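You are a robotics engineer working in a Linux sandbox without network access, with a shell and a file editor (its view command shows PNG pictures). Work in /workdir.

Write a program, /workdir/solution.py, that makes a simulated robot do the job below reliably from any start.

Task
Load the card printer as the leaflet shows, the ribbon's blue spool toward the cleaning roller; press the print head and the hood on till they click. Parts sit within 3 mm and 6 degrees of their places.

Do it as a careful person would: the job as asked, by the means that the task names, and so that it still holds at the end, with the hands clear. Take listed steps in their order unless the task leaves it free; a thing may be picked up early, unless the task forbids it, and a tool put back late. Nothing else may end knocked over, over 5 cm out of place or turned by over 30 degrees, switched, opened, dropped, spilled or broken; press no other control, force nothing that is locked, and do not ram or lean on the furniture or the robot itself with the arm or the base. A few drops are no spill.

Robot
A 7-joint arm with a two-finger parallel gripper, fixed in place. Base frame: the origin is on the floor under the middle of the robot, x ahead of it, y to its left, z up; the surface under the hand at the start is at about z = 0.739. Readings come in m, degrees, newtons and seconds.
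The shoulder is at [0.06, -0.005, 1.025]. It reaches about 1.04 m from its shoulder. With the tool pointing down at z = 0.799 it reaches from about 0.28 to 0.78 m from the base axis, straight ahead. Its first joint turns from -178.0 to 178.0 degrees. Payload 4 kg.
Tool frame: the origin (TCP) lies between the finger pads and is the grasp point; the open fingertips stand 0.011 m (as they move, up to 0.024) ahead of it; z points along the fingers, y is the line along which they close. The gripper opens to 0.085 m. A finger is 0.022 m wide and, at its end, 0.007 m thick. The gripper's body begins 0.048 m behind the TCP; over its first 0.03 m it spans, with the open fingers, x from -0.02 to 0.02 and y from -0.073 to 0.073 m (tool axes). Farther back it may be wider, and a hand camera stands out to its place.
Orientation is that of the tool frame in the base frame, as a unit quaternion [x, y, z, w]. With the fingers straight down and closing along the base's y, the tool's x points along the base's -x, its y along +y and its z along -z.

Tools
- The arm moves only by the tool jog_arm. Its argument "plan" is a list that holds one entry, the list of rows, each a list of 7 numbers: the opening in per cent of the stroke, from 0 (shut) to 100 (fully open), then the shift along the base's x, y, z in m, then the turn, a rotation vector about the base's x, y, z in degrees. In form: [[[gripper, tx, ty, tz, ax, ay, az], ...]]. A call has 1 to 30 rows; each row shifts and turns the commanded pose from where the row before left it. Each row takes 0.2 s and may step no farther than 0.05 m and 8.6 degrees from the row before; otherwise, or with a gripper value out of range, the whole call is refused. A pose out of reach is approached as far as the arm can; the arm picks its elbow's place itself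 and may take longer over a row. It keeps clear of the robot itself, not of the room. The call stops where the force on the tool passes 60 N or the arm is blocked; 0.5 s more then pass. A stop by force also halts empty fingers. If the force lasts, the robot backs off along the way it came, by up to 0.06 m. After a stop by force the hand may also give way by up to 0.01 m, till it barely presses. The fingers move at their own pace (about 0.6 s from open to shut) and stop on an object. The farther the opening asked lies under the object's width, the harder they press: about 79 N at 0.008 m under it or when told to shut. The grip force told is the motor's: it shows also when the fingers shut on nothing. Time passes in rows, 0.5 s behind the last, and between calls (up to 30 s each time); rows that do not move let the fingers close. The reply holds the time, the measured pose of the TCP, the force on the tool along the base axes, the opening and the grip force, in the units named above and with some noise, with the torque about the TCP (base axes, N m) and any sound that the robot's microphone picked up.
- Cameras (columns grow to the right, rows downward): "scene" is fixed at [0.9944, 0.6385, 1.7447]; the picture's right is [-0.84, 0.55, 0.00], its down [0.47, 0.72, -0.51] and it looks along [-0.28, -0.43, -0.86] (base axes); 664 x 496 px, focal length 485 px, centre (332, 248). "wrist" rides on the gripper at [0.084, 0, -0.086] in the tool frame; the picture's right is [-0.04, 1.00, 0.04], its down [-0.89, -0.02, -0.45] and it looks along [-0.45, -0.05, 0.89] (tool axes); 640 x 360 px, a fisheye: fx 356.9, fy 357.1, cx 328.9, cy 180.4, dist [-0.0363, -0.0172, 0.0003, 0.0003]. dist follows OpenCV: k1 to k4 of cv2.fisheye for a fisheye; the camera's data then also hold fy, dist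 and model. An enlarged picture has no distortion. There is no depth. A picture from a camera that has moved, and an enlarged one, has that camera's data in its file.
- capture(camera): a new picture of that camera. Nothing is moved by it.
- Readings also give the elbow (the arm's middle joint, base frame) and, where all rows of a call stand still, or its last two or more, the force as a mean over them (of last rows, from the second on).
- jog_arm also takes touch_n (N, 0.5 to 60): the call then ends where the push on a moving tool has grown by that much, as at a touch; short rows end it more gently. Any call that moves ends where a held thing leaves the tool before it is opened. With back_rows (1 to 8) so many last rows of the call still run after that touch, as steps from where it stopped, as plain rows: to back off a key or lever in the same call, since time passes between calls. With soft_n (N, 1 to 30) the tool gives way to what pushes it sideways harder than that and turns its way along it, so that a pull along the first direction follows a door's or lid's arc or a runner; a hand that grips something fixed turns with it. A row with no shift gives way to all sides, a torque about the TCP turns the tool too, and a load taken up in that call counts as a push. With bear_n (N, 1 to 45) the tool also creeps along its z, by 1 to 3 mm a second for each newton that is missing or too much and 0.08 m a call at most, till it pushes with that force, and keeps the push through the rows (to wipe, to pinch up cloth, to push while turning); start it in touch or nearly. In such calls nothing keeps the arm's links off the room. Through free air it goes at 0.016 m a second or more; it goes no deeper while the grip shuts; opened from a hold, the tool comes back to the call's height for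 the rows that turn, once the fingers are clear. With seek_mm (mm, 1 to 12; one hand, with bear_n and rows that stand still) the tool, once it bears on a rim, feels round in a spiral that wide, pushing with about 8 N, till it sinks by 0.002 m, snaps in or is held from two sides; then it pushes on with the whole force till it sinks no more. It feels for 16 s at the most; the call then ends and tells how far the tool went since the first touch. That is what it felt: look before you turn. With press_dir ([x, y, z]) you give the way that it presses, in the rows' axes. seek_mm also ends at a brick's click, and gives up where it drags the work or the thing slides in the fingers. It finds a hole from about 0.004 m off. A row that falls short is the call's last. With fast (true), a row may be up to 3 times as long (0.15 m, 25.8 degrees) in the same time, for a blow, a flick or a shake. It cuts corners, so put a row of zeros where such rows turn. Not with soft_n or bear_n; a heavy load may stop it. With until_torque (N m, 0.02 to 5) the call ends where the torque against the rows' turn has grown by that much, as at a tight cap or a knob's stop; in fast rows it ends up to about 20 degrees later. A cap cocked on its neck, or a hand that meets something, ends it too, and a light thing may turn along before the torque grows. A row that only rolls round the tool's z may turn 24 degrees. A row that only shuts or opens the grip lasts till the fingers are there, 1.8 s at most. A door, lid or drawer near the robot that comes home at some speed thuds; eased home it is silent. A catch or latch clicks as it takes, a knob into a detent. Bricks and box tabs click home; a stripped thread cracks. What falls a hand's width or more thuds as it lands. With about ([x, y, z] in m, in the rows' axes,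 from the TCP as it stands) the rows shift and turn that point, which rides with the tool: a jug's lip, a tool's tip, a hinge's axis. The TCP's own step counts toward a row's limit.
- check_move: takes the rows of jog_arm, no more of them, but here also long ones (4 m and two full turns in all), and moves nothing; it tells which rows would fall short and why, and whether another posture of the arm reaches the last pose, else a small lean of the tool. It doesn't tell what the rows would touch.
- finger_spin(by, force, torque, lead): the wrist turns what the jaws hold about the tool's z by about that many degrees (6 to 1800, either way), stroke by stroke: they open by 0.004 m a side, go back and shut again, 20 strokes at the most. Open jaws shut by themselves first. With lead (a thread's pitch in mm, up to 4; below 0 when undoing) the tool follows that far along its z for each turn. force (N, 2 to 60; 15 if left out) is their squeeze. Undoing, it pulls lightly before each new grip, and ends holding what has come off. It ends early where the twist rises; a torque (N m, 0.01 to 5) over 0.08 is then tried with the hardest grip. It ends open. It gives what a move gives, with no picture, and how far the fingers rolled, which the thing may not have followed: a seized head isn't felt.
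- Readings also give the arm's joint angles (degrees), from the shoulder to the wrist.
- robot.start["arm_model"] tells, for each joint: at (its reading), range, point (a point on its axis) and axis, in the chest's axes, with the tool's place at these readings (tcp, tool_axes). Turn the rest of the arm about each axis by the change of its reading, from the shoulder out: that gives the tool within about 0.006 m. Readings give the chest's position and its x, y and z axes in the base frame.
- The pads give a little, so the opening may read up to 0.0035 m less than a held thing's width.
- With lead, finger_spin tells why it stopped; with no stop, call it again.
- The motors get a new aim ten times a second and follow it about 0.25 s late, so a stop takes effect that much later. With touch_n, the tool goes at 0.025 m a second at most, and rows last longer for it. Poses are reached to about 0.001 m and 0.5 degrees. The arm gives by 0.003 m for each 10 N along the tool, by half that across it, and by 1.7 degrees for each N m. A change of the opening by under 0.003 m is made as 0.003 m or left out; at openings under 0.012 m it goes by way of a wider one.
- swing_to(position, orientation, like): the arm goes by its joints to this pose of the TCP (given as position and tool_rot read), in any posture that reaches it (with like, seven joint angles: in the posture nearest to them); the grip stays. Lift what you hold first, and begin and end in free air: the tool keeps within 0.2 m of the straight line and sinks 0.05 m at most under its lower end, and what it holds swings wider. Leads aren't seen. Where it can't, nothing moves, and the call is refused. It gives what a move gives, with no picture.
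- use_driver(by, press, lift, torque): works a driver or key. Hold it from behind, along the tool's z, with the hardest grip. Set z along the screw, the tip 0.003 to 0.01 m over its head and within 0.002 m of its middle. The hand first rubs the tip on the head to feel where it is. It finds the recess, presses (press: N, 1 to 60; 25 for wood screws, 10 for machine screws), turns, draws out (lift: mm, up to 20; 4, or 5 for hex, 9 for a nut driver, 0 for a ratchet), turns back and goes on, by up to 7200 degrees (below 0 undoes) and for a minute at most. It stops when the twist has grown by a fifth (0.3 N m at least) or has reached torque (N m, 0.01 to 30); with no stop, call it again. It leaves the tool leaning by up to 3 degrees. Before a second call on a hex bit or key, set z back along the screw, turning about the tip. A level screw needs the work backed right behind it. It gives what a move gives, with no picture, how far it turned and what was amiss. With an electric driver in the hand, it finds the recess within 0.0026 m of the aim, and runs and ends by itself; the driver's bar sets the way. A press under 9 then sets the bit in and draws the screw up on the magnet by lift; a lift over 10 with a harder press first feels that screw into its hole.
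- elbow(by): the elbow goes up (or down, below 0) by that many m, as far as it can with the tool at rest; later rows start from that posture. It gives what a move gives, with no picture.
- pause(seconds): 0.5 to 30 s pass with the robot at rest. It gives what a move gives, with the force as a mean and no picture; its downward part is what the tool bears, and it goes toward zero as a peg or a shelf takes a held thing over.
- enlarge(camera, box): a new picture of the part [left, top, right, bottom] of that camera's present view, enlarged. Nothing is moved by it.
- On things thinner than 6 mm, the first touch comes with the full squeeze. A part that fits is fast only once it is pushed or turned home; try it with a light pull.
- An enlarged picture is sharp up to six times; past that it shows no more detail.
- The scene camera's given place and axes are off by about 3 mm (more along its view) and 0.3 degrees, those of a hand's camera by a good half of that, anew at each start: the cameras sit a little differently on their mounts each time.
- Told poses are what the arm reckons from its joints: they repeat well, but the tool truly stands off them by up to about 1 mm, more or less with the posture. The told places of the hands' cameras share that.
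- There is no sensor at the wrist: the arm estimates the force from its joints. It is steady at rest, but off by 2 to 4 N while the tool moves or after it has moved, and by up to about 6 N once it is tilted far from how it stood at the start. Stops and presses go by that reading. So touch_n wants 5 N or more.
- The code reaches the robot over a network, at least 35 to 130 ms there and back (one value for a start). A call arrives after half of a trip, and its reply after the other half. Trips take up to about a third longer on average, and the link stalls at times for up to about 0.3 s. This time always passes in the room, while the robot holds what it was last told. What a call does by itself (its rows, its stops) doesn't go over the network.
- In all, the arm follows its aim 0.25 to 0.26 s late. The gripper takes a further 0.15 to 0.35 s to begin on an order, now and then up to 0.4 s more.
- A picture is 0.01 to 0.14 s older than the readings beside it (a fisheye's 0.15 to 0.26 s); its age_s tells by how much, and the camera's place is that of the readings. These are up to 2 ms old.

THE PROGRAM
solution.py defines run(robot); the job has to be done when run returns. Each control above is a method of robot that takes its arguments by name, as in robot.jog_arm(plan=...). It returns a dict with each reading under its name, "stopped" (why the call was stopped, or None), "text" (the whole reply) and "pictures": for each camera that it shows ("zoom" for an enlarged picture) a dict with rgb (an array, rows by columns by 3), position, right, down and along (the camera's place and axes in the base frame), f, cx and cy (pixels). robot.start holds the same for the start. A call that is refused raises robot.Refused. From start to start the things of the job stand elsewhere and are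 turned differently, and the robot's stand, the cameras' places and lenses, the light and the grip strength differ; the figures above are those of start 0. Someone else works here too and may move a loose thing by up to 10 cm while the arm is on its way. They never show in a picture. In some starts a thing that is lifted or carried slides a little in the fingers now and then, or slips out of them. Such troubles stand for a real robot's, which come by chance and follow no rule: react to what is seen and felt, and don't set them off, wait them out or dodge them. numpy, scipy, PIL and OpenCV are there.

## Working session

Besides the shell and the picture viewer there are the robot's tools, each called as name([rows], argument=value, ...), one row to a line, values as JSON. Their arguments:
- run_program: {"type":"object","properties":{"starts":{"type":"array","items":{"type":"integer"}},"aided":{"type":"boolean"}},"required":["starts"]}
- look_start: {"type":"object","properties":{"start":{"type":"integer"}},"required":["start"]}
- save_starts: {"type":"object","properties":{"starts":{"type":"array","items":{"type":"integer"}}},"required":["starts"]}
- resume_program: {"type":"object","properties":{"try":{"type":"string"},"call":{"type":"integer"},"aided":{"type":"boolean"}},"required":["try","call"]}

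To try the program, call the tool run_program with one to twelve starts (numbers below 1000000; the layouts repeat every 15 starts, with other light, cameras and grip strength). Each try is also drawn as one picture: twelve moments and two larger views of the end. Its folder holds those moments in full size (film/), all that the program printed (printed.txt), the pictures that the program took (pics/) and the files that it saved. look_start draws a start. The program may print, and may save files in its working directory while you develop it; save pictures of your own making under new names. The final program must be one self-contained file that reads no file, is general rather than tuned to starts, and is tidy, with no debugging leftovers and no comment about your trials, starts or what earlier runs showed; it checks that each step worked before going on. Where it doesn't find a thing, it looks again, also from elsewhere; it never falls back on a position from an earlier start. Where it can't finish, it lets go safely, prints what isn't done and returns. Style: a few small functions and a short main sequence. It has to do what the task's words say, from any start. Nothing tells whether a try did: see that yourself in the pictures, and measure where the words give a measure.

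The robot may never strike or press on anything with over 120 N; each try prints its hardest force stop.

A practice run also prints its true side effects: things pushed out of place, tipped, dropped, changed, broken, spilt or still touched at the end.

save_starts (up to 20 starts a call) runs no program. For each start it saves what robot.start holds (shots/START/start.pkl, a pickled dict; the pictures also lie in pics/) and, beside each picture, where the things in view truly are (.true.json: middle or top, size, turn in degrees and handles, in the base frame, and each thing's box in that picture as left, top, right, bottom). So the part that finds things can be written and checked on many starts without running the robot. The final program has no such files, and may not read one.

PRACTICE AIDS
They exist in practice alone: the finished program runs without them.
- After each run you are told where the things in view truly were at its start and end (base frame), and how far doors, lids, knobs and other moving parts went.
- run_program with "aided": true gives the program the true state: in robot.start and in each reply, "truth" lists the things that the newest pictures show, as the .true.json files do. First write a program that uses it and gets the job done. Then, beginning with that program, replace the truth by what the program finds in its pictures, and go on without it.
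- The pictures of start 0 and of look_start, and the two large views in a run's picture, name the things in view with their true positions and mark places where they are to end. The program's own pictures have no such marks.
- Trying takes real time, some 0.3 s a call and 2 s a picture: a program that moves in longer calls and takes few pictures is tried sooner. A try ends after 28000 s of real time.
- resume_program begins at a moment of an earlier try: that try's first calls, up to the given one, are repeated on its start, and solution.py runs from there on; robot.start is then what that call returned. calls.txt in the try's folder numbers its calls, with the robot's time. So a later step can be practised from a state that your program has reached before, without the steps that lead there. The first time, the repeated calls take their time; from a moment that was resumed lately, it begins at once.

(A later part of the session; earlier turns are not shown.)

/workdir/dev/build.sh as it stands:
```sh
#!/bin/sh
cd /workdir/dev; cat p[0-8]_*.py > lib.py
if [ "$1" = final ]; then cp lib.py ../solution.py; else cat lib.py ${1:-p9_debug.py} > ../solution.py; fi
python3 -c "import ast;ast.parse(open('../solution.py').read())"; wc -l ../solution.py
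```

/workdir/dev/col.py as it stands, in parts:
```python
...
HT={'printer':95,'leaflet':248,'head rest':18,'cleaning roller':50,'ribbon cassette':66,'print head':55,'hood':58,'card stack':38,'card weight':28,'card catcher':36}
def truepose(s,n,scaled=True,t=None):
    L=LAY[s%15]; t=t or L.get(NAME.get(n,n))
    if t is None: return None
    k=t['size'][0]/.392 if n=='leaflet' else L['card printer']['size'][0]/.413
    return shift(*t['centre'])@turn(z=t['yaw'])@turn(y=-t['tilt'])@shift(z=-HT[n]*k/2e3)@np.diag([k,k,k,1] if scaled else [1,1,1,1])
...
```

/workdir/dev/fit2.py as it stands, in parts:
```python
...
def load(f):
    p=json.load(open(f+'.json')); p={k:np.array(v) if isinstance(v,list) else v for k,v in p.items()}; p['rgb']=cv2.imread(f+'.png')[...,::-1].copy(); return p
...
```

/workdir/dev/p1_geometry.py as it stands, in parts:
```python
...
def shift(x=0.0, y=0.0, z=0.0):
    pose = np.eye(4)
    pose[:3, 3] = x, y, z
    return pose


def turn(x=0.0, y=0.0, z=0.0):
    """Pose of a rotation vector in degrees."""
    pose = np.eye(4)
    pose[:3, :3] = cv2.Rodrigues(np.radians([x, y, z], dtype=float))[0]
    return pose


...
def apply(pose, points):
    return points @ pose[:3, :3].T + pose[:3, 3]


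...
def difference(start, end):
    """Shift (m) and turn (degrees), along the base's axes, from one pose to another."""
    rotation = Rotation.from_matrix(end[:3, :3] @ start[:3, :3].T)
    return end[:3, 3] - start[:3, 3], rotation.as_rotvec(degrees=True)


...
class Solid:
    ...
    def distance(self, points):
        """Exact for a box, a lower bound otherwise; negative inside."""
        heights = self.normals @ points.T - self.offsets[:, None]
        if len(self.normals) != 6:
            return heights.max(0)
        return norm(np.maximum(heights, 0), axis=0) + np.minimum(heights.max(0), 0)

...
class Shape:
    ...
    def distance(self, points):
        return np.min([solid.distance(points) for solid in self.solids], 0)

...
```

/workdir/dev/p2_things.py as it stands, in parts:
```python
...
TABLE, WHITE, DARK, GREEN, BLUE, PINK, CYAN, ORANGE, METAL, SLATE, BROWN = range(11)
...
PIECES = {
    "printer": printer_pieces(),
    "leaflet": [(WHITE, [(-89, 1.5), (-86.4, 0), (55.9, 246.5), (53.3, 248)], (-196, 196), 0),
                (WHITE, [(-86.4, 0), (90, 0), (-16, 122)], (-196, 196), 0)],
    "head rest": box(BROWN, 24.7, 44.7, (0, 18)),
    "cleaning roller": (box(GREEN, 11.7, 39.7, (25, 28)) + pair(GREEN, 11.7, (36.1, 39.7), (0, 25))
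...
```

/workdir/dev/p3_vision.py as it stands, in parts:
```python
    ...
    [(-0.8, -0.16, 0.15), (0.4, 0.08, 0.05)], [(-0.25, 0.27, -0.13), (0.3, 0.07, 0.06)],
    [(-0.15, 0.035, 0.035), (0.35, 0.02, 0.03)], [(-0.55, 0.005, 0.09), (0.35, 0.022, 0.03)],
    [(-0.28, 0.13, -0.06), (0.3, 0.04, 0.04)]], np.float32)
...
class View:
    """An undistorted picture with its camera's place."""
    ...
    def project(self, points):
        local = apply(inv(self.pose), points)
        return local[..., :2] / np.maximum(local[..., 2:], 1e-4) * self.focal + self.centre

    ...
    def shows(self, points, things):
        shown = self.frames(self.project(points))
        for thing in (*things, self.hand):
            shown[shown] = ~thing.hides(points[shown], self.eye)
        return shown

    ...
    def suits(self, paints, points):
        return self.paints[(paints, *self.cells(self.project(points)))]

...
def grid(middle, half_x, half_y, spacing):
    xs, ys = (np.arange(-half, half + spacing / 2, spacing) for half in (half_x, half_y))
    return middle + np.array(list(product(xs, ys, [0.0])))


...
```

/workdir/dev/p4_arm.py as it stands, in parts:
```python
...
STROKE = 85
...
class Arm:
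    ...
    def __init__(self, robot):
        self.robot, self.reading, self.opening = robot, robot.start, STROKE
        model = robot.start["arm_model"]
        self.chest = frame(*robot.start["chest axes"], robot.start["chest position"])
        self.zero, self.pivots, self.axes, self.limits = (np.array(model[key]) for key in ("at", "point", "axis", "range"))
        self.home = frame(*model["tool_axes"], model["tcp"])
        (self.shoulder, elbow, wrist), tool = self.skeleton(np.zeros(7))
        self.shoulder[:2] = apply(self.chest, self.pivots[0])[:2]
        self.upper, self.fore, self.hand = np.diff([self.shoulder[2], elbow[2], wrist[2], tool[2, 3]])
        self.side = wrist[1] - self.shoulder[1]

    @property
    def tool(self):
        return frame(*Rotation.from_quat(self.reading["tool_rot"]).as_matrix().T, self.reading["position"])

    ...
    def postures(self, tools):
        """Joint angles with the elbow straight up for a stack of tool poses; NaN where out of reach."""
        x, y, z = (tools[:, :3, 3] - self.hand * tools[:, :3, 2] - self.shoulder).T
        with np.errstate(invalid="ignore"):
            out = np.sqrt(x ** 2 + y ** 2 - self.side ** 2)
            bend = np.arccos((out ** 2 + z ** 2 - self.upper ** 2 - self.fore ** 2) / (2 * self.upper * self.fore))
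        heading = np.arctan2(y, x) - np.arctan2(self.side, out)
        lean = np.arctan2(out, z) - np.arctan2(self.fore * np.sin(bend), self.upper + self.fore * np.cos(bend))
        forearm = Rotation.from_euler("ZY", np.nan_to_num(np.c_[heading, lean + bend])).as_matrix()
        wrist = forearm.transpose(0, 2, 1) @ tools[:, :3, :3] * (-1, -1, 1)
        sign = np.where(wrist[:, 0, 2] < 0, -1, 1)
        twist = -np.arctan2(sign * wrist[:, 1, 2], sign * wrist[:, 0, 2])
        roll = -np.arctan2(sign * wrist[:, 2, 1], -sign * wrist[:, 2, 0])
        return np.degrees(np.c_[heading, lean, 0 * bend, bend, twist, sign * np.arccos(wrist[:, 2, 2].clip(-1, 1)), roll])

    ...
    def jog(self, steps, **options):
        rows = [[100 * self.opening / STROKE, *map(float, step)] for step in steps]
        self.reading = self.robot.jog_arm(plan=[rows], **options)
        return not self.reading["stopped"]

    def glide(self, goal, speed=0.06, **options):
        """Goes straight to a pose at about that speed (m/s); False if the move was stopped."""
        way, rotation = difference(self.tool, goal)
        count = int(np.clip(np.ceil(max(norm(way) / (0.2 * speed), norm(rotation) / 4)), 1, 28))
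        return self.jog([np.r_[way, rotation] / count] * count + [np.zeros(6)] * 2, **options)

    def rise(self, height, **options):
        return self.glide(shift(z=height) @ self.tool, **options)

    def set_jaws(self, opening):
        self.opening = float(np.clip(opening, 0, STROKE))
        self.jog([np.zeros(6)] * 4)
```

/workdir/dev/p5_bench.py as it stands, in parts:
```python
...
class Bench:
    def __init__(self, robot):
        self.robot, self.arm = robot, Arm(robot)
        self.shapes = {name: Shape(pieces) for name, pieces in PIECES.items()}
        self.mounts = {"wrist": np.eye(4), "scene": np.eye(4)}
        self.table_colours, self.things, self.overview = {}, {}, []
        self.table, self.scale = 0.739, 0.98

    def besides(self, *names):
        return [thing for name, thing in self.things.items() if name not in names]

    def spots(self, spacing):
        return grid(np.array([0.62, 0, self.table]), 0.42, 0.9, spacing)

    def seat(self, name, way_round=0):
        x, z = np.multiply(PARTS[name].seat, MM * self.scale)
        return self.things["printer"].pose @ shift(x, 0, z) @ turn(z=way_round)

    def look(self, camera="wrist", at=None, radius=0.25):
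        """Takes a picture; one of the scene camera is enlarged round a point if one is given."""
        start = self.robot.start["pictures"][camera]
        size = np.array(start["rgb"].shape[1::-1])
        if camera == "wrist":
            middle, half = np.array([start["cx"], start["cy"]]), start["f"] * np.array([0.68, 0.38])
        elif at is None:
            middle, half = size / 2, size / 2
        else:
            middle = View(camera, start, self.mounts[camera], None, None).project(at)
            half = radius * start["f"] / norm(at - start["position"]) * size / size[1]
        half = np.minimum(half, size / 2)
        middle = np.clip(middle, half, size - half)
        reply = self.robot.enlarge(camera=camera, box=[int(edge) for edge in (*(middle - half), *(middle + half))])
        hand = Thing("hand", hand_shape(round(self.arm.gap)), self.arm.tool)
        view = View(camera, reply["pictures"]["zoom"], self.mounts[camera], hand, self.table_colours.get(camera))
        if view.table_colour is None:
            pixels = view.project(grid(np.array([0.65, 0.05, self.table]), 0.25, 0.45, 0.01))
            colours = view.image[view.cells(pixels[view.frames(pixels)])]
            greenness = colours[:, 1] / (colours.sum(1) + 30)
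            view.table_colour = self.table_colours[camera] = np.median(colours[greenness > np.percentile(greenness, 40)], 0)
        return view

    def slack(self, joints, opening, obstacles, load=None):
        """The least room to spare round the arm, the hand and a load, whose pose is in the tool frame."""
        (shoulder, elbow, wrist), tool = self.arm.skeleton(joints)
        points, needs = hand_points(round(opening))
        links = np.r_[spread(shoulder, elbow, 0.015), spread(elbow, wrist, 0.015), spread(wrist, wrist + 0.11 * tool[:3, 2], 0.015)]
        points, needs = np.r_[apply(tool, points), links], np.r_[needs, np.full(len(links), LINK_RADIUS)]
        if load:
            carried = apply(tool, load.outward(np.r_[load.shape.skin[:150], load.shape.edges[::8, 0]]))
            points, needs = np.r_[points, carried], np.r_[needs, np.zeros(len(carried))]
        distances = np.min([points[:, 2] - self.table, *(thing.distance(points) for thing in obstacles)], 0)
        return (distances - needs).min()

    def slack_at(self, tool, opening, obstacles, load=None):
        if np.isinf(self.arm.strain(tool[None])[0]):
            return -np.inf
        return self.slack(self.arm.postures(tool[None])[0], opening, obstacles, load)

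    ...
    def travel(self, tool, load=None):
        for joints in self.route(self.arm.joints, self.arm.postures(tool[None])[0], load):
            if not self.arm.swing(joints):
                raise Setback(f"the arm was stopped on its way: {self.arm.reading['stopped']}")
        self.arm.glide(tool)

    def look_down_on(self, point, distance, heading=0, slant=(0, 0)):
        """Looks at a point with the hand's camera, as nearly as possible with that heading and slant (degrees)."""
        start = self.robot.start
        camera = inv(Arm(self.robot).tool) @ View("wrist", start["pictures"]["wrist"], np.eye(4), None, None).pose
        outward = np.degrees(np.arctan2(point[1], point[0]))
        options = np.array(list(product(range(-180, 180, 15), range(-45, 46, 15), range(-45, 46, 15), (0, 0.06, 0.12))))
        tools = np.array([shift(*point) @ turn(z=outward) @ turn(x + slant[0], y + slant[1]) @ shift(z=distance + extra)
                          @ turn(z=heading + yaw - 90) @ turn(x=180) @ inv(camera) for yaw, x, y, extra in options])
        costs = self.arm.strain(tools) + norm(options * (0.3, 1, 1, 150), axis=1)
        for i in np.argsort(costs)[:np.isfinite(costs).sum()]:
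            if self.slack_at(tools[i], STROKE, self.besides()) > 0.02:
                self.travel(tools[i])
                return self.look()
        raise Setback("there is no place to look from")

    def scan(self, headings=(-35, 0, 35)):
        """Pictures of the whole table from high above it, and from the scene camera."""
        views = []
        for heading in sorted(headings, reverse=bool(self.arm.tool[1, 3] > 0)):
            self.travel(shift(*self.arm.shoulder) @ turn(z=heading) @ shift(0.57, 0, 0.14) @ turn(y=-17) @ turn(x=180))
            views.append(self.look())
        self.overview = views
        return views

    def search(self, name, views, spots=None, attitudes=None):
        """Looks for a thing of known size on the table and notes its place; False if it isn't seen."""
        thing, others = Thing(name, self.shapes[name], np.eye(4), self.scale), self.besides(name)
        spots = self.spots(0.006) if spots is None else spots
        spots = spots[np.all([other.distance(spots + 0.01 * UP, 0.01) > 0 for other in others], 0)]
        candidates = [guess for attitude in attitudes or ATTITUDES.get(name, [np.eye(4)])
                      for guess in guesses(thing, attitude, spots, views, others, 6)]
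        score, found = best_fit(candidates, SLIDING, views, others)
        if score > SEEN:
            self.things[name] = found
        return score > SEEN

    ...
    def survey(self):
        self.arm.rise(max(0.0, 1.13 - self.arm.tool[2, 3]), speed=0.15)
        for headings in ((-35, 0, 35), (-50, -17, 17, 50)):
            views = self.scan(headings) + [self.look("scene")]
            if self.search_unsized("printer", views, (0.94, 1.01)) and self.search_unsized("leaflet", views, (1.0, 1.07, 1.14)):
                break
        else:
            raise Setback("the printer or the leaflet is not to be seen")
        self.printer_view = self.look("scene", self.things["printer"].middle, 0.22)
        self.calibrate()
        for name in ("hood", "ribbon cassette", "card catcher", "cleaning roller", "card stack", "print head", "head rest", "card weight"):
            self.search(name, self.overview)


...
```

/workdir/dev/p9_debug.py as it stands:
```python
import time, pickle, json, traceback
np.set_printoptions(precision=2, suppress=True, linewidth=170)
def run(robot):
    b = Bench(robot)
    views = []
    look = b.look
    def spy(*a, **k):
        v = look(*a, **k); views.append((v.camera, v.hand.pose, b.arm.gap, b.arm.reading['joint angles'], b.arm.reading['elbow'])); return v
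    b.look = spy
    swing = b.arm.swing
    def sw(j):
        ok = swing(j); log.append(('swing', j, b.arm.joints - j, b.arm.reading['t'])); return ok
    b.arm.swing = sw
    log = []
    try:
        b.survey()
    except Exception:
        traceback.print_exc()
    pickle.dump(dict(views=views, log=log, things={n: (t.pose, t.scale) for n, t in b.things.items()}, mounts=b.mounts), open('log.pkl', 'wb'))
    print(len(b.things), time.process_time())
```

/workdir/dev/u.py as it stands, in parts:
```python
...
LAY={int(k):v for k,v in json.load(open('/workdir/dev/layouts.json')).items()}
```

View /tmp/a.png

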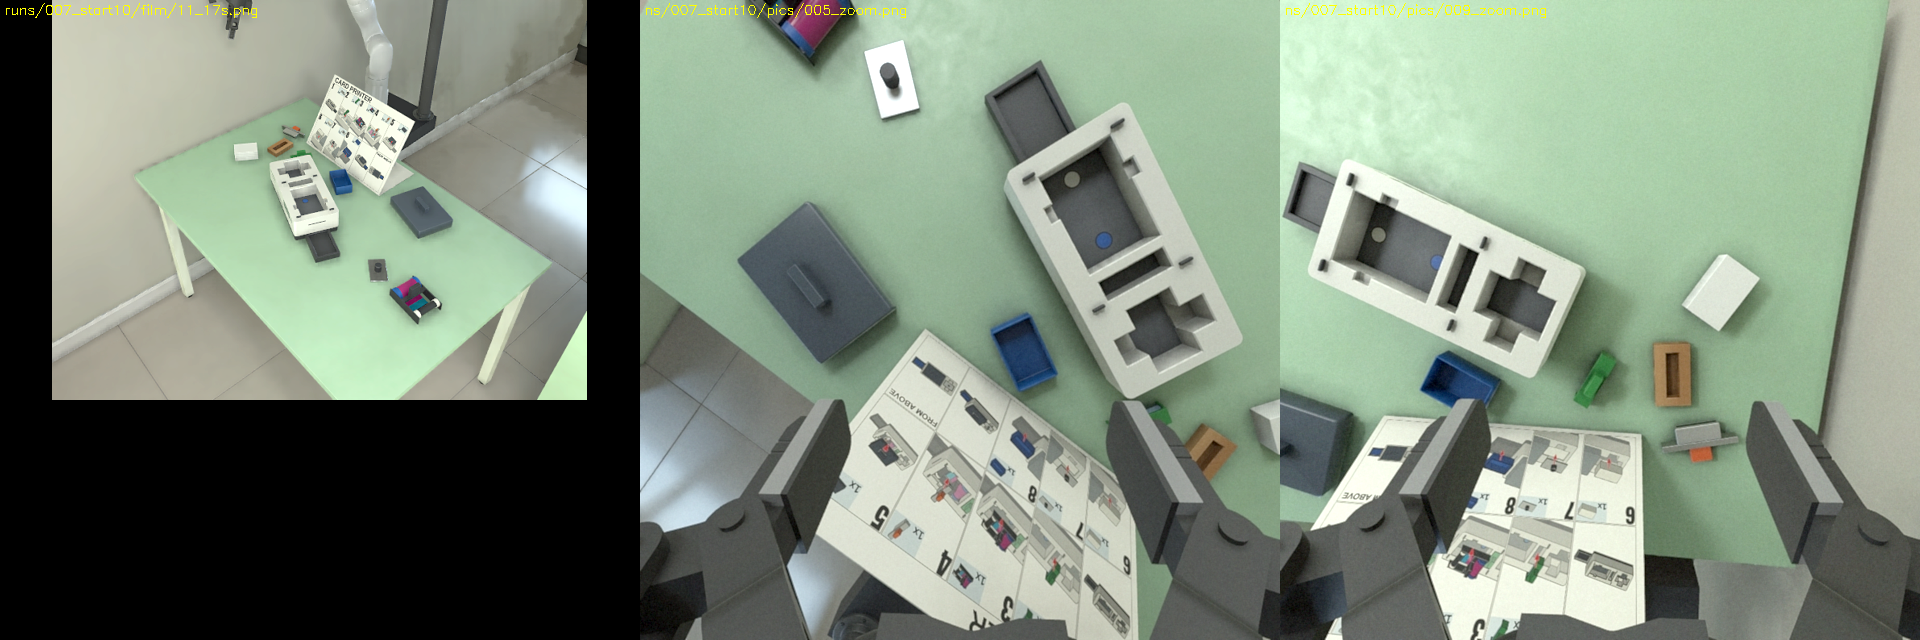

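```bash
cd /workdir/dev; cat > ed.py <<'E'
def sub(f,*pairs):
    s=open('/workdir/dev/'+f).read()
    for a,b in zip(pairs[::2],pairs[1::2]):
        if isinstance(a,tuple):
            i=s.index(a[0]); j=s.index(a[1],i+1) if a[1] else len(s); s=s[:i]+b+s[j:]
        else:
            assert s.count(a)==1,(s.count(a),a); s=s.replace(a,b)
    open('/workdir/dev/'+f,'w').write(s)
E
python3 - <<'E'
from ed import sub
sub('p3_vision.py',"[(-0.15, 0.035, 0.035), (0.35, 0.02, 0.03)]","[(0.05, 0.035, 0.035), (0.5, 0.02, 0.028)]")
sub('p4_arm.py',"        self.side = wrist[1] - self.shoulder[1]\n","",
"""        with np.errstate(invalid="ignore"):
            out = np.sqrt(x ** 2 + y ** 2 - self.side ** 2)
""","""        heading, out = np.arctan2(y, x), np.hypot(x, y)
        with np.errstate(invalid="ignore"):
""","        heading = np.arctan2(y, x) - np.arctan2(self.side, out)\n","",
"""        self.jog([np.zeros(6)] * 4)
""","""        self.settle()

    def settle(self):
        self.jog([np.zeros(6)] * 3)
""")
sub('p5_bench.py',
"        self.table, self.scale = 0.739, 0.98\n","""        self.table, self.scale = 0.739, 0.98
        self.lengthwise, self.ends = np.array([0, 1, 0]), np.array([-1.0, 1.0])
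        self.camera = inv(self.arm.tool) @ camera_pose(robot.start["pictures"]["wrist"])
""",
("    def spots(","    def seat("),'''    def inside(self, points):
        """How far points lie within the table's ends."""
        along = points @ self.lengthwise
        return np.minimum(along - self.ends[0], self.ends[1] - along)

    def spots(self, spacing):
        spots = grid(np.array([0.62, 0, self.table]), 0.42, 1.0, spacing)
        return spots[self.inside(spots) > 0]

''',
("    def look(self","        half = np.minimum"),'''    def look(self, camera="wrist", whole=False, at=None, radius=0.25):
        """Takes a picture: the camera's whole view, its middle, or what lies round a point."""
        start = self.robot.start["pictures"][camera]
        size = np.array(start["rgb"].shape[1::-1])
        if whole:
            middle, half = size / 2, size / 2
        elif at is None:
            middle, half = np.array([start["cx"], start["cy"]]), start["f"] * np.array([0.68, 0.38])
        else:
            middle = View(camera, start, self.mounts[camera], None, None).project(at)
            half = radius * start["f"] / norm(at - start["position"]) * size / size[1]
''',
"""        distances = np.min([points[:, 2] - self.table, *(thing.distance(points) for thing in obstacles)], 0)
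""","""        distances = np.min([points[:, 2] - self.table, self.inside(points) - 0.03,
                            *(thing.distance(points) for thing in obstacles)], 0)
""",
"        self.arm.glide(tool)\n","        self.arm.settle()\n",
("        start = self.robot.start\n        camera = inv","        outward ="),"",
"@ inv(camera) for","@ inv(self.camera) for",
("    def scan(","    def search("),'''    def find_ends(self):
        """Finds the table's two ends, beyond which a wall may stand, from high over its near side."""
        self.arm.rise(max(0.0, 1.13 - self.arm.tool[2, 3]), speed=0.15)
        self.travel(shift(0.6, self.arm.tool[1, 3] / 2, 1.17) @ turn(y=-17) @ turn(x=180))
        view = self.look(whole=True)
        spots = grid(np.array([0.62, 0, self.table]), 0.25, 1.05, 0.005)
        spots = spots[view.shows(spots, [])]
        votes, found = view.suits(TABLE, spots) - 0.4, []
        for yaw in np.arange(-15, 15.1, 0.5):
            lengthwise = turn(z=yaw)[:3, 1]
            order = np.argsort(spots @ lengthwise)
            tally = np.cumsum(votes[order])
            found.append((np.ptp(tally), lengthwise, spots[order[[tally.argmin(), tally.argmax()]]] @ lengthwise))
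        _, self.lengthwise, self.ends = max(found, key=lambda entry: entry[0])

    def scan(self, count=3, heading=0):
        """Pictures of the whole table from high above it."""
        ys = np.linspace(*np.clip(self.ends + (0.3, -0.3), -0.55, 0.55), count)
        self.overview = [self.look_down_on(np.array([0.58, y, self.table]), 0.52, heading, lowest=1.1)
                         for y in sorted(ys, reverse=bool(self.arm.tool[1, 3] > ys.mean()))]
        return self.overview

''',
"heading=0, slant=(0, 0)):","heading=0, slant=(0, 0), lowest=0.0):",
"            if self.slack_at(tools[i], STROKE","            if tools[i, 2, 3] > lowest and self.slack_at(tools[i], STROKE",
("        self.arm.rise(max(0.0, 1.13 - self.arm.tool[2, 3]), speed=0.15)\n        for headings","            if self.search_unsized"),'''        self.find_ends()
        for count, heading in ((3, 0), (4, 60), (4, -60)):
            views = self.scan(count, heading) + [self.look("scene", whole=True)]
''')
sub('p9_debug.py',"print(len(b.things), time.process_time())","print(len(b.things), round(time.process_time()), b.ends, b.lengthwise)")
E
./build.sh
cat > chk.py <<'E'
from col import *
import sys
for r in sys.argv[1:]:
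    d=pickle.load(open(r+'/log.pkl','rb')); s=int(r.split('start')[1].strip('/'))
    out=[]
    for n in PIECES:
        T=truepose(s,n,False)
        if n not in d['things']: out.append(f'{n[-6:]} MISSING'); continue
        if T is None: continue
        P,k=d['things'][n]; c=np.array([0,0,HT[n]*k/2e3]); e=(apply(P,c)-apply(T,c))*1e3
        a=min(norm(difference(T@turn(z=f)@turn(x=g),P)[1]) for f in ((0,180) if n not in('printer','ribbon cassette','leaflet') else (0,)) for g in ((0,180) if n=='head rest' else (0,)))
        out.append(f"{n[-6:]} {norm(e[:2]):.1f}/{e[2]:.1f}/{a:.0f}"+(f" k{k*413-LAY[s%15]['card printer']['size'][0]*1e3:.1f}" if n=='printer' else ''))
    print(s,' | '.join(out),(d['mounts']['wrist'][:3,3]*1e3).round(1))
E
```

```text
797 ../solution.py
```

run_program(starts=[10,5,12])

```text
start 10: the program crashed; ended at 0 s after 0 calls; force stops 0; side effects: none; picture: runs/008_start10/film.png
truly, at the start (base frame, m): cleaning roller middle [0.516, 0.036, 0.76], turned -122.0 degrees; ribbon cassette middle [0.72, 0.749, 0.769], turned 80.0 degrees; blank card stack middle [0.643, -0.138, 0.754], turned 144.0 degrees; card weight middle [0.708, 0.594, 0.749], turned -132.0 degrees; card catcher middle [0.507, 0.236, 0.753], turned 60.0 degrees; print head middle [0.417, -0.12, 0.744], turned 10.0 degrees; printer hood middle [0.42, 0.532, 0.764], turned -109.0 degrees; card printer leaflet middle [0.346, 0.174, 0.862], turned 86.0 degrees; card printer middle [0.699, 0.266, 0.783], turned 64.0 degrees; print head rest middle [0.523, -0.077, 0.744], turned 92.0 degrees
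truly, at the end (base frame, m): cleaning roller middle [0.516, 0.036, 0.76], turned -122.0 degrees; ribbon cassette middle [0.72, 0.749, 0.769], turned 80.0 degrees; blank card stack middle [0.643, -0.138, 0.754], turned 144.0 degrees; card weight middle [0.708, 0.594, 0.749], turned -132.0 degrees; card catcher middle [0.507, 0.236, 0.753], turned 60.0 degrees; print head middle [0.417, -0.12, 0.744], turned 10.0 degrees; printer hood middle [0.42, 0.532, 0.764], turned -109.0 degrees; card printer leaflet middle [0.346, 0.174, 0.862], turned 86.0 degrees; card printer middle [0.699, 0.266, 0.783], turned 64.0 degrees; print head rest middle [0.523, -0.077, 0.744], turned 92.0 degrees
Traceback (most recent call last):
  File "solution.py", line 781, in run
    b = Bench(robot)
  File "solution.py", line 607, in __init__
    self.camera = inv(self.arm.tool) @ camera_pose(robot.start["pictures"]["wrist"])
                                       ^^^^^^^^^^^
NameError: name 'camera_pose' is not defined

start 5: the program crashed; ended at 0 s after 0 calls; force stops 0; side effects: none; picture: runs/008_start5/film.png
truly, at the start (base frame, m): cleaning roller middle [0.763, -0.07, 0.759], turned 40.0 degrees; ribbon cassette middle [0.421, 0.407, 0.767], turned -94.0 degrees; blank card stack middle [0.601, -0.111, 0.754], turned 138.0 degrees; card weight middle [0.472, 0.199, 0.749], turned 99.0 degrees; card catcher middle [0.555, 0.444, 0.753], turned -176.0 degrees; print head middle [0.463, -0.028, 0.744], turned 29.0 degrees; printer hood middle [0.466, 0.612, 0.763], turned -23.0 degrees; card printer leaflet middle [0.307, 0.05, 0.877], turned 88.0 degrees
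truly, at the end (base frame, m): cleaning roller middle [0.763, -0.07, 0.759], turned 40.0 degrees; ribbon cassette middle [0.421, 0.407, 0.767], turned -94.0 degrees; blank card stack middle [0.601, -0.111, 0.754], turned 138.0 degrees; card weight middle [0.472, 0.199, 0.749], turned 99.0 degrees; card catcher middle [0.555, 0.444, 0.753], turned -176.0 degrees; print head middle [0.463, -0.028, 0.744], turned 29.0 degrees; printer hood middle [0.466, 0.612, 0.763], turned -23.0 degrees; card printer leaflet middle [0.307, 0.05, 0.877], turned 88.0 degrees
Traceback (most recent call last):
  File "solution.py", line 781, in run
    b = Bench(robot)
  File "solution.py", line 607, in __init__
    self.camera = inv(self.arm.tool) @ camera_pose(robot.start["pictures"]["wrist"])
                                       ^^^^^^^^^^^
NameError: name 'camera_pose' is not defined

start 12: the program crashed; ended at 0 s after 0 calls; force stops 0; side effects: none; picture: runs/008_start12/film.png
truly, at the start (base frame, m): cleaning roller middle [0.464, 0.076, 0.772], turned -83.0 degrees; ribbon cassette middle [0.791, -0.339, 0.78], turned -74.0 degrees; blank card stack middle [0.636, -0.388, 0.767], turned -18.0 degrees; card weight middle [0.457, 0.293, 0.762], turned 5.0 degrees; card catcher middle [0.68, 0.162, 0.766], turned 34.0 degrees; print head middle [0.734, 0.366, 0.758], turned 13.0 degrees; printer hood middle [0.476, -0.522, 0.776], turned 180.0 degrees
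truly, at the end (base frame, m): cleaning roller middle [0.464, 0.076, 0.772], turned -83.0 degrees; ribbon cassette middle [0.791, -0.339, 0.78], turned -74.0 degrees; blank card stack middle [0.636, -0.388, 0.767], turned -18.0 degrees; card weight middle [0.457, 0.293, 0.762], turned 5.0 degrees; card catcher middle [0.68, 0.162, 0.766], turned 34.0 degrees; print head middle [0.734, 0.366, 0.758], turned 13.0 degrees; printer hood middle [0.476, -0.522, 0.776], turned 180.0 degrees
Traceback (most recent call last):
  File "solution.py", line 781, in run
    b = Bench(robot)
  File "solution.py", line 607, in __init__
    self.camera = inv(self.arm.tool) @ camera_pose(robot.start["pictures"]["wrist"])
                                       ^^^^^^^^^^^
NameError: name 'camera_pose' is not defined
```

```bash
cd /workdir/dev && ls -la && cat build.sh && cat p0_head.py p1_geometry.py p2_things.py
```

```text
total 168
drwxr-xr-x 2 agent agent  4096 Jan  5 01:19 .
drwxr-xr-x 7 agent agent  4096 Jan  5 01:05 ..
-rwxr-xr-x 1 agent agent   246 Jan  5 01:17 build.sh
-rw-r--r-- 1 agent agent   802 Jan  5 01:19 chk.py
-rw-r--r-- 1 agent agent  2806 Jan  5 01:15 col.py
-rw-r--r-- 1 agent agent  4426 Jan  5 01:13 dimfit.py
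-rw-r--r-- 1 agent agent   339 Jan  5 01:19 ed.py
-rw-r--r-- 1 agent agent  1921 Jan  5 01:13 fit1.py
-rw-r--r-- 1 agent agent  3293 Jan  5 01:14 fit2.py
-rw-r--r-- 1 agent agent 27496 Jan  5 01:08 layouts.json
-rw-r--r-- 1 agent agent 39295 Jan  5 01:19 lib.py
-rw-r--r-- 1 agent agent   673 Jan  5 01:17 p0_head.py
-rw-r--r-- 1 agent agent  7721 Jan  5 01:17 p1_geometry.py
-rw-r--r-- 1 agent agent  5098 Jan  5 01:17 p2_things.py
-rw-r--r-- 1 agent agent 10458 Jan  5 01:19 p3_vision.py
-rw-r--r-- 1 agent agent  4325 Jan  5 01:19 p4_arm.py
-rw-r--r-- 1 agent agent 11020 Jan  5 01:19 p5_bench.py
-rw-r--r-- 1 agent agent   819 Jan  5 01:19 p9_debug.py
-rw-r--r-- 1 agent agent  1434 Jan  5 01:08 u.py
#!/bin/sh
cd /workdir/dev; cat p[0-8]_*.py > lib.py
if [ "$1" = final ]; then cp lib.py ../solution.py; else cat lib.py ${1:-p9_debug.py} > ../solution.py; fi
python3 -c "import ast;ast.parse(open('../solution.py').read())"; wc -l ../solution.py
"""Load the card printer: roller, ribbon, print head, hood, cards, weight and catcher, in that order.

Each thing is described by a few boxes and drums. These are found in the pictures by colour, fitted
to the pictures' edges, and used to plan grips and paths that touch nothing else.
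"""
from dataclasses import dataclass, replace
from functools import cached_property, lru_cache
from itertools import product

import cv2
import numpy as np
from numpy.linalg import inv, norm
from scipy.spatial.transform import Rotation

MM = 0.001
HAIR = 0.2 * MM
UP = np.array([0.0, 0.0, 1.0])


class Setback(Exception):
    """A step did not work out and has to be tried afresh."""


# ---------------------------------------------------------------- geometry

def shift(x=0.0, y=0.0, z=0.0):
    pose = np.eye(4)
    pose[:3, 3] = x, y, z
    return pose


def turn(x=0.0, y=0.0, z=0.0):
    """Pose of a rotation vector in degrees."""
    pose = np.eye(4)
    pose[:3, :3] = cv2.Rodrigues(np.radians([x, y, z], dtype=float))[0]
    return pose


def frame(x, y, z, origin):
    return np.r_[np.c_[x, y, z, origin], [[0, 0, 0, 1.0]]]


def nudge(step):
    return shift(*step[:3]) @ turn(*step[3:6])


def apply(pose, points):
    return points @ pose[:3, :3].T + pose[:3, 3]


def unit(vectors):
    return vectors / np.maximum(norm(vectors, axis=-1, keepdims=True), 1e-12)


def difference(start, end):
    """Shift (m) and turn (degrees), along the base's axes, from one pose to another."""
    rotation = Rotation.from_matrix(end[:3, :3] @ start[:3, :3].T)
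    return end[:3, 3] - start[:3, 3], rotation.as_rotvec(degrees=True)


def spread(low, high, spacing):
    """Points strung evenly between two ends, which are left out."""
    count = max(1, round(norm(high - low) / spacing))
    return low + np.outer((np.arange(count) + 0.5) / count, high - low)


class Solid:
    """A convex outline in mm, drawn out along an axis."""

    def __init__(self, paint, outline, span, axis):
        self.paint = paint
        low, high = (np.roll(np.c_[outline, [end] * len(outline)], axis + 1, 1) * MM for end in sorted(span))
        up = np.eye(3)[axis]
        sides = unit(np.cross(np.roll(low, -1, 0) - low, up))
        self.corners = np.r_[low, high]
        self.normals = np.r_[sides, [up, -up]]
        self.offsets = (self.corners @ self.normals.T).max(0)
        self.edges = [edge for i in range(len(outline)) for edge in (
            (low[i - 1], low[i], sides[i - 1], -up), (high[i - 1], high[i], sides[i - 1], up),
            (low[i], high[i], sides[i - 1], sides[i]))]

    def distance(self, points):
        """Exact for a box, a lower bound otherwise; negative inside."""
        heights = self.normals @ points.T - self.offsets[:, None]
        if len(self.normals) != 6:
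            return heights.max(0)
        return norm(np.maximum(heights, 0), axis=0) + np.minimum(heights.max(0), 0)

    def enter(self, points, rays):
        """Share of each ray's length at which it enters the solid; infinite where it misses."""
        room, rate = self.offsets[:, None] - self.normals @ points.T, self.normals @ rays.T + 1e-12
        first = np.where(rate < 0, room / rate, 0).max(0)
        last = np.where(rate > 0, room / rate, 1).min(0)
        return np.where(first < last, first, np.inf)

    def skin(self, spacing):
        """Points over the surface, with their normals."""
        low, high = self.corners.min(0), self.corners.max(0)
        axes = [spread(low[i:i + 1], high[i:i + 1], spacing)[:, 0] for i in range(3)]
        found = []
        for axis, sign in product(range(3), (-1, 1)):
            starts = np.array(list(product(*[[sign] if i == axis else axes[i] for i in range(3)])))
            ray = -2.0 * sign * np.eye(3)[[axis]]
            share = self.enter(starts, ray)
            points = starts[share < 1] + share[share < 1, None] * ray
            normals = self.normals[(points @ self.normals.T - self.offsets).argmax(1)]
            found.append(np.c_[points, normals][sign * normals[:, axis] > 0.7])
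        return np.concatenate(found)


class Shape:
    """A union of solids, with sample points on its skin and on its edges."""

    def __init__(self, pieces):
        self.solids = [Solid(*piece) for piece in pieces]
        self.corners = np.concatenate([solid.corners for solid in self.solids])
        self.middle = (self.corners.min(0) + self.corners.max(0)) / 2
        self.size = np.ptp(self.corners, axis=0)
        self.radius = norm(self.corners - self.middle, axis=1).max()
        spacing = max(2.5 * MM, self.radius / 32)
        skin = np.concatenate([solid.skin(1.5 * spacing) for solid in self.solids])
        skin = skin[self.paint_at(skin[:, :3] + HAIR * skin[:, 3:]) < 0]
        self.skin, self.normals = np.split(np.random.default_rng(0).permutation(skin), 2, 1)
        self.paints = self.paint_at(self.skin - HAIR * self.normals)
        edges = np.array([(point, unit(b - a), left, right) for solid in self.solids
                          for a, b, left, right in solid.edges for point in spread(a, b, spacing)])
        own, beside, across, opposite = (self.paint_at(edges[:, 0] + HAIR * (i * edges[:, 2] + j * edges[:, 3]))
                                         for i, j in ((-1, -1), (1, -1), (-1, 1), (1, 1)))
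        buried = (beside >= 0) & (across >= 0) & (opposite >= 0)
        seam = (opposite < 0) & ((beside == own) != (across == own))
        self.edges = edges[~buried & ~seam]

    def paint_at(self, points):
        paints = np.full(len(points), -1)
        for solid in self.solids:
            paints[solid.distance(points) < 0] = solid.paint
        return paints

    def distance(self, points):
        return np.min([solid.distance(points) for solid in self.solids], 0)

    def hides(self, points, eye):
        starts = points + MM * unit(eye - points)
        return np.any([solid.enter(starts, eye - starts) < 1 for solid in self.solids], 0)


def box(paint, x, y, z):
    """A span given as one number reaches that far to both sides."""
    (x0, x1), (y0, y1), z = (sorted(span) if np.ndim(span) else (-span, span) for span in (x, y, z))
    return [(paint, [(x0, y0), (x1, y0), (x1, y1), (x0, y1)], z, 2)]


def pair(paint, x, y, z):
    return box(paint, x, y, z) + box(paint, x, (-y[0], -y[1]), z)


def drum(paint, middle, radius, span, axis):
    angles = np.linspace(0, 2 * np.pi, 24, endpoint=False)
    return [(paint, middle + radius * np.c_[np.cos(angles), np.sin(angles)], span, axis)]


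@dataclass(frozen=True, eq=False)
class Thing:
    """A shape at its size and place."""

    name: str
    shape: Shape
    pose: np.ndarray
    scale: float = 1.0

    def outward(self, points):
        return apply(self.pose, points * self.scale)

    def inward(self, points):
        return (points - self.pose[:3, 3]) @ self.pose[:3, :3] / self.scale

    @cached_property
    def middle(self):
        return self.outward(self.shape.middle)

    @property
    def radius(self):
        return self.shape.radius * self.scale

    def at(self, pose):
        return replace(self, pose=pose)

    def stepped(self, step):
        """Shifted and turned along the base's axes, and grown by the seventh number."""
        origin = self.pose[:3, 3]
        return replace(self, pose=shift(*origin) @ nudge(step) @ shift(*-origin) @ self.pose,
                       scale=self.scale * (1 + step[6]))

    def resting(self, attitude, spot):
        """Turned as given, with its middle over the spot and its lowest corner at the spot's height."""
        turned = self.at(frame(*attitude[:3, :3].T, (0, 0, 0)))
        foot = (*turned.middle[:2], turned.outward(self.shape.corners)[:, 2].min())
        return self.at(shift(*np.subtract(spot, foot)) @ turned.pose)

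    def distance(self, points, within=0.1):
        distances = np.full(len(points), within)
        local = self.inward(points)
        near = (abs(local - self.shape.middle) < self.shape.size / 2 + within).all(1)
        if near.any():
            distances[near] = np.minimum(self.shape.distance(local[near]) * self.scale, within)
        return distances

    def hides(self, points, eye):
        hidden = norm(np.cross(self.middle - eye, unit(points - eye)), axis=1) < self.radius
        if hidden.any():
            hidden[hidden] = self.shape.hides(self.inward(points[hidden]), self.inward(eye))
        return hidden


# ---------------------------------------------------------------- the things, in mm at nominal size

TABLE, WHITE, DARK, GREEN, BLUE, PINK, CYAN, ORANGE, METAL, SLATE, BROWN = range(11)


def printer_pieces():
    """The printer, with x from the card hopper to the output tray."""
    stations = (-196.5, -192.8, -167.5, -131.5, -106.2, -86, -61, -48, 25, 44, 77, 90.5)
    openings = (0, 27.5, 56, 27.5, 0, 40.5, 0, 44.5, 55.5, 44.5, 0)
    deck = sum((pair(WHITE, x, (half, 65), (24, 86.5)) for *x, half in zip(stations, stations[1:], openings)), [])
    shell = (pair(WHITE, (-196.5, 90.5), (65, 75), (24, 88))
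             + box(WHITE, (-206.5, -196.5), 65, (24, 88)) + box(WHITE, (90.5, 100.5), 65, (24, 88))
             + sum((drum(WHITE, corner, 10, (24, 88), 2) for corner in product((-196.5, 90.5), (-65, 65))), []))
    floors = (box(DARK, (-192.8, -106.2), 27.5, (24, 46)) + pair(WHITE, (-167.5, -131.5), (27.5, 56), (24, 50))
              + box(DARK, (-86, -61), 40.5, (24, 60))
              + box(DARK, (-48, 77), 44.5, (24, 46)) + pair(WHITE, (25, 44), (44.5, 55.5), (24, 79)))
    pins = pair(DARK, (-89, -85.3), (47, 61.7), (86.5, 93.5)) + pair(DARK, (81.3, 85), (47, 61.7), (86.5, 93.5))
    tray = (pair(DARK, (97, 206.5), (30.5, 40), (0, 23)) + box(DARK, (97, 106), 30.5, (0, 23))
            + box(DARK, (199, 206.5), 30.5, (0, 23)) + box(DARK, (106, 199), 30.5, (0, 14)))
    return deck + shell + floors + pins + tray


def spool(ribbon, hub, x, radius):
    return (drum(ribbon, (21, x), radius - 1.4, (-30, 30), 1)
            + drum(hub, (21, x), radius, (30, 40.6), 1) + drum(hub, (21, x), radius, (-40.6, -30), 1))


PIECES = {
    "printer": printer_pieces(),
    "leaflet": [(WHITE, [(-89, 1.5), (-86.4, 0), (55.9, 246.5), (53.3, 248)], (-196, 196), 0),
                (WHITE, [(-86.4, 0), (90, 0), (-16, 122)], (-196, 196), 0)],
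    "head rest": box(BROWN, 24.7, 44.7, (0, 18)),
    "cleaning roller": (box(GREEN, 11.7, 39.7, (25, 28)) + pair(GREEN, 11.7, (36.1, 39.7), (0, 25))
                        + box(GREEN, 6, 15.7, (28, 49.6)) + drum(METAL, (12, 0), 9.8, (-36.1, 36.1), 1)),
    "ribbon cassette": (pair(DARK, 61.7, (40.6, 43.6), (0, 31.4)) + box(DARK, (-15.4, -2.6), 40.6, (30, 42))
                        + box(DARK, (-15.4, -2.6), 16.6, (42, 65.4))
                        + spool(PINK, BLUE, -40, 20) + spool(DARK, WHITE, 45, 12)
                        + box(PINK, (-19, 2), 30, (3.2, 3.7)) + box(CYAN, (2, 23), 30, (3.2, 3.7))),
    "print head": box(METAL, 7.7, 31.7, (0, 24)) + box(METAL, 8.7, 54.8, (24, 32.8)) + box(ORANGE, 5.7, 14.8, (32.8, 54.6)),
    "hood": box(SLATE, 90.4, 65.5, (0, 31.7)) + box(SLATE, 29.5, 7.8, (31.7, 57.3)),
    "card stack": box(WHITE, 42.6, 26.8, (0, 37.8)),
    "card weight": box(METAL, 42.2, 26.5, (0, 3.9)) + drum(DARK, (0, 0), 11, (3.9, 26), 2),
    "card catcher": (pair(BLUE, 45.7, (27.5, 29.7), (0, 35.8)) + box(BLUE, (43.5, 45.7), 27.5, (0, 35.8))
                     + box(BLUE, (-45.7, -43.5), 27.5, (0, 35.8)) + box(BLUE, 43.5, 27.5, (0, 3))),
}


@dataclass(frozen=True)
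class Part:
    seat: tuple             # x and z of its foot in the printer
    depth: float            # how far it sinks from the first contact to its seat
    handle: tuple           # x of the handle's middle, and its half sizes along x and y
    floors: tuple           # heights that the fingertips may reach down to, the best first
    closings: tuple         # directions (degrees from x) along which the jaws may close, the best first
    squeeze: float = 9      # how far under the handle's width the jaws are sent
    turns: tuple = (0, 180)  # ways round in which it may be seated
    clicks: bool = False


PARTS = {
    "cleaning roller": Part((-73.5, 60), 28, (0, 6, 16), (31,), (0, 90)),
    "ribbon cassette": Part((14.5, 46), 42, (-9, 6.5, 17), (45,), (0, 90), turns=(0,)),
    "print head": Part((34.5, 55), 33, (0, 6, 15), (35,), (90, 0), clicks=True),
    "hood": Part((-2, 88), 22, (0, 30, 8), (35,), (90, 0), clicks=True),
    "card stack": Part((-149.5, 46), 42, (0, 42.8, 27), (16, 24), (90,), squeeze=4),
    "card weight": Part((-149.5, 84), 4, (0, 11, 11), (8,), tuple(range(0, 180, 15))),
    "card catcher": Part((152.5, 14), 10, (0, 46, 30), (14, 22), (90,), squeeze=3),
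}


def fingertip(gap):
    """How far the fingertips stand ahead of the tool's origin (mm) at an opening (mm)."""
    return np.sqrt(57 ** 2 - (gap / 2 - 6) ** 2) - 32.7


@lru_cache(maxsize=None)
def hand_shape(gap):
    """Gripper and cameras in the tool frame, at an opening in whole mm."""
    tip, pad = fingertip(gap), gap / 2
    fingers = (pair(DARK, 11, (pad, pad + 7), (tip - 38, tip)) + pair(DARK, 8, (pad + 7, pad + 13.5), (tip - 38, tip - 5))
               + pair(DARK, 15, (pad, pad + 33), (tip - 56, tip - 38))
               + pair(DARK, 20, (0, 63 + gap / 8), (-98, tip - 56)))
    body = drum(DARK, (0, 0), 38, (-200, -98), 2) + box(DARK, (-56, -30), 18, (-123, -83))
    cameras = box(DARK, (38, 112), 25, (-128, -88)) + box(DARK, (35, 80), 47, (-169, -138))
    return Shape(fingers + body + cameras)
```

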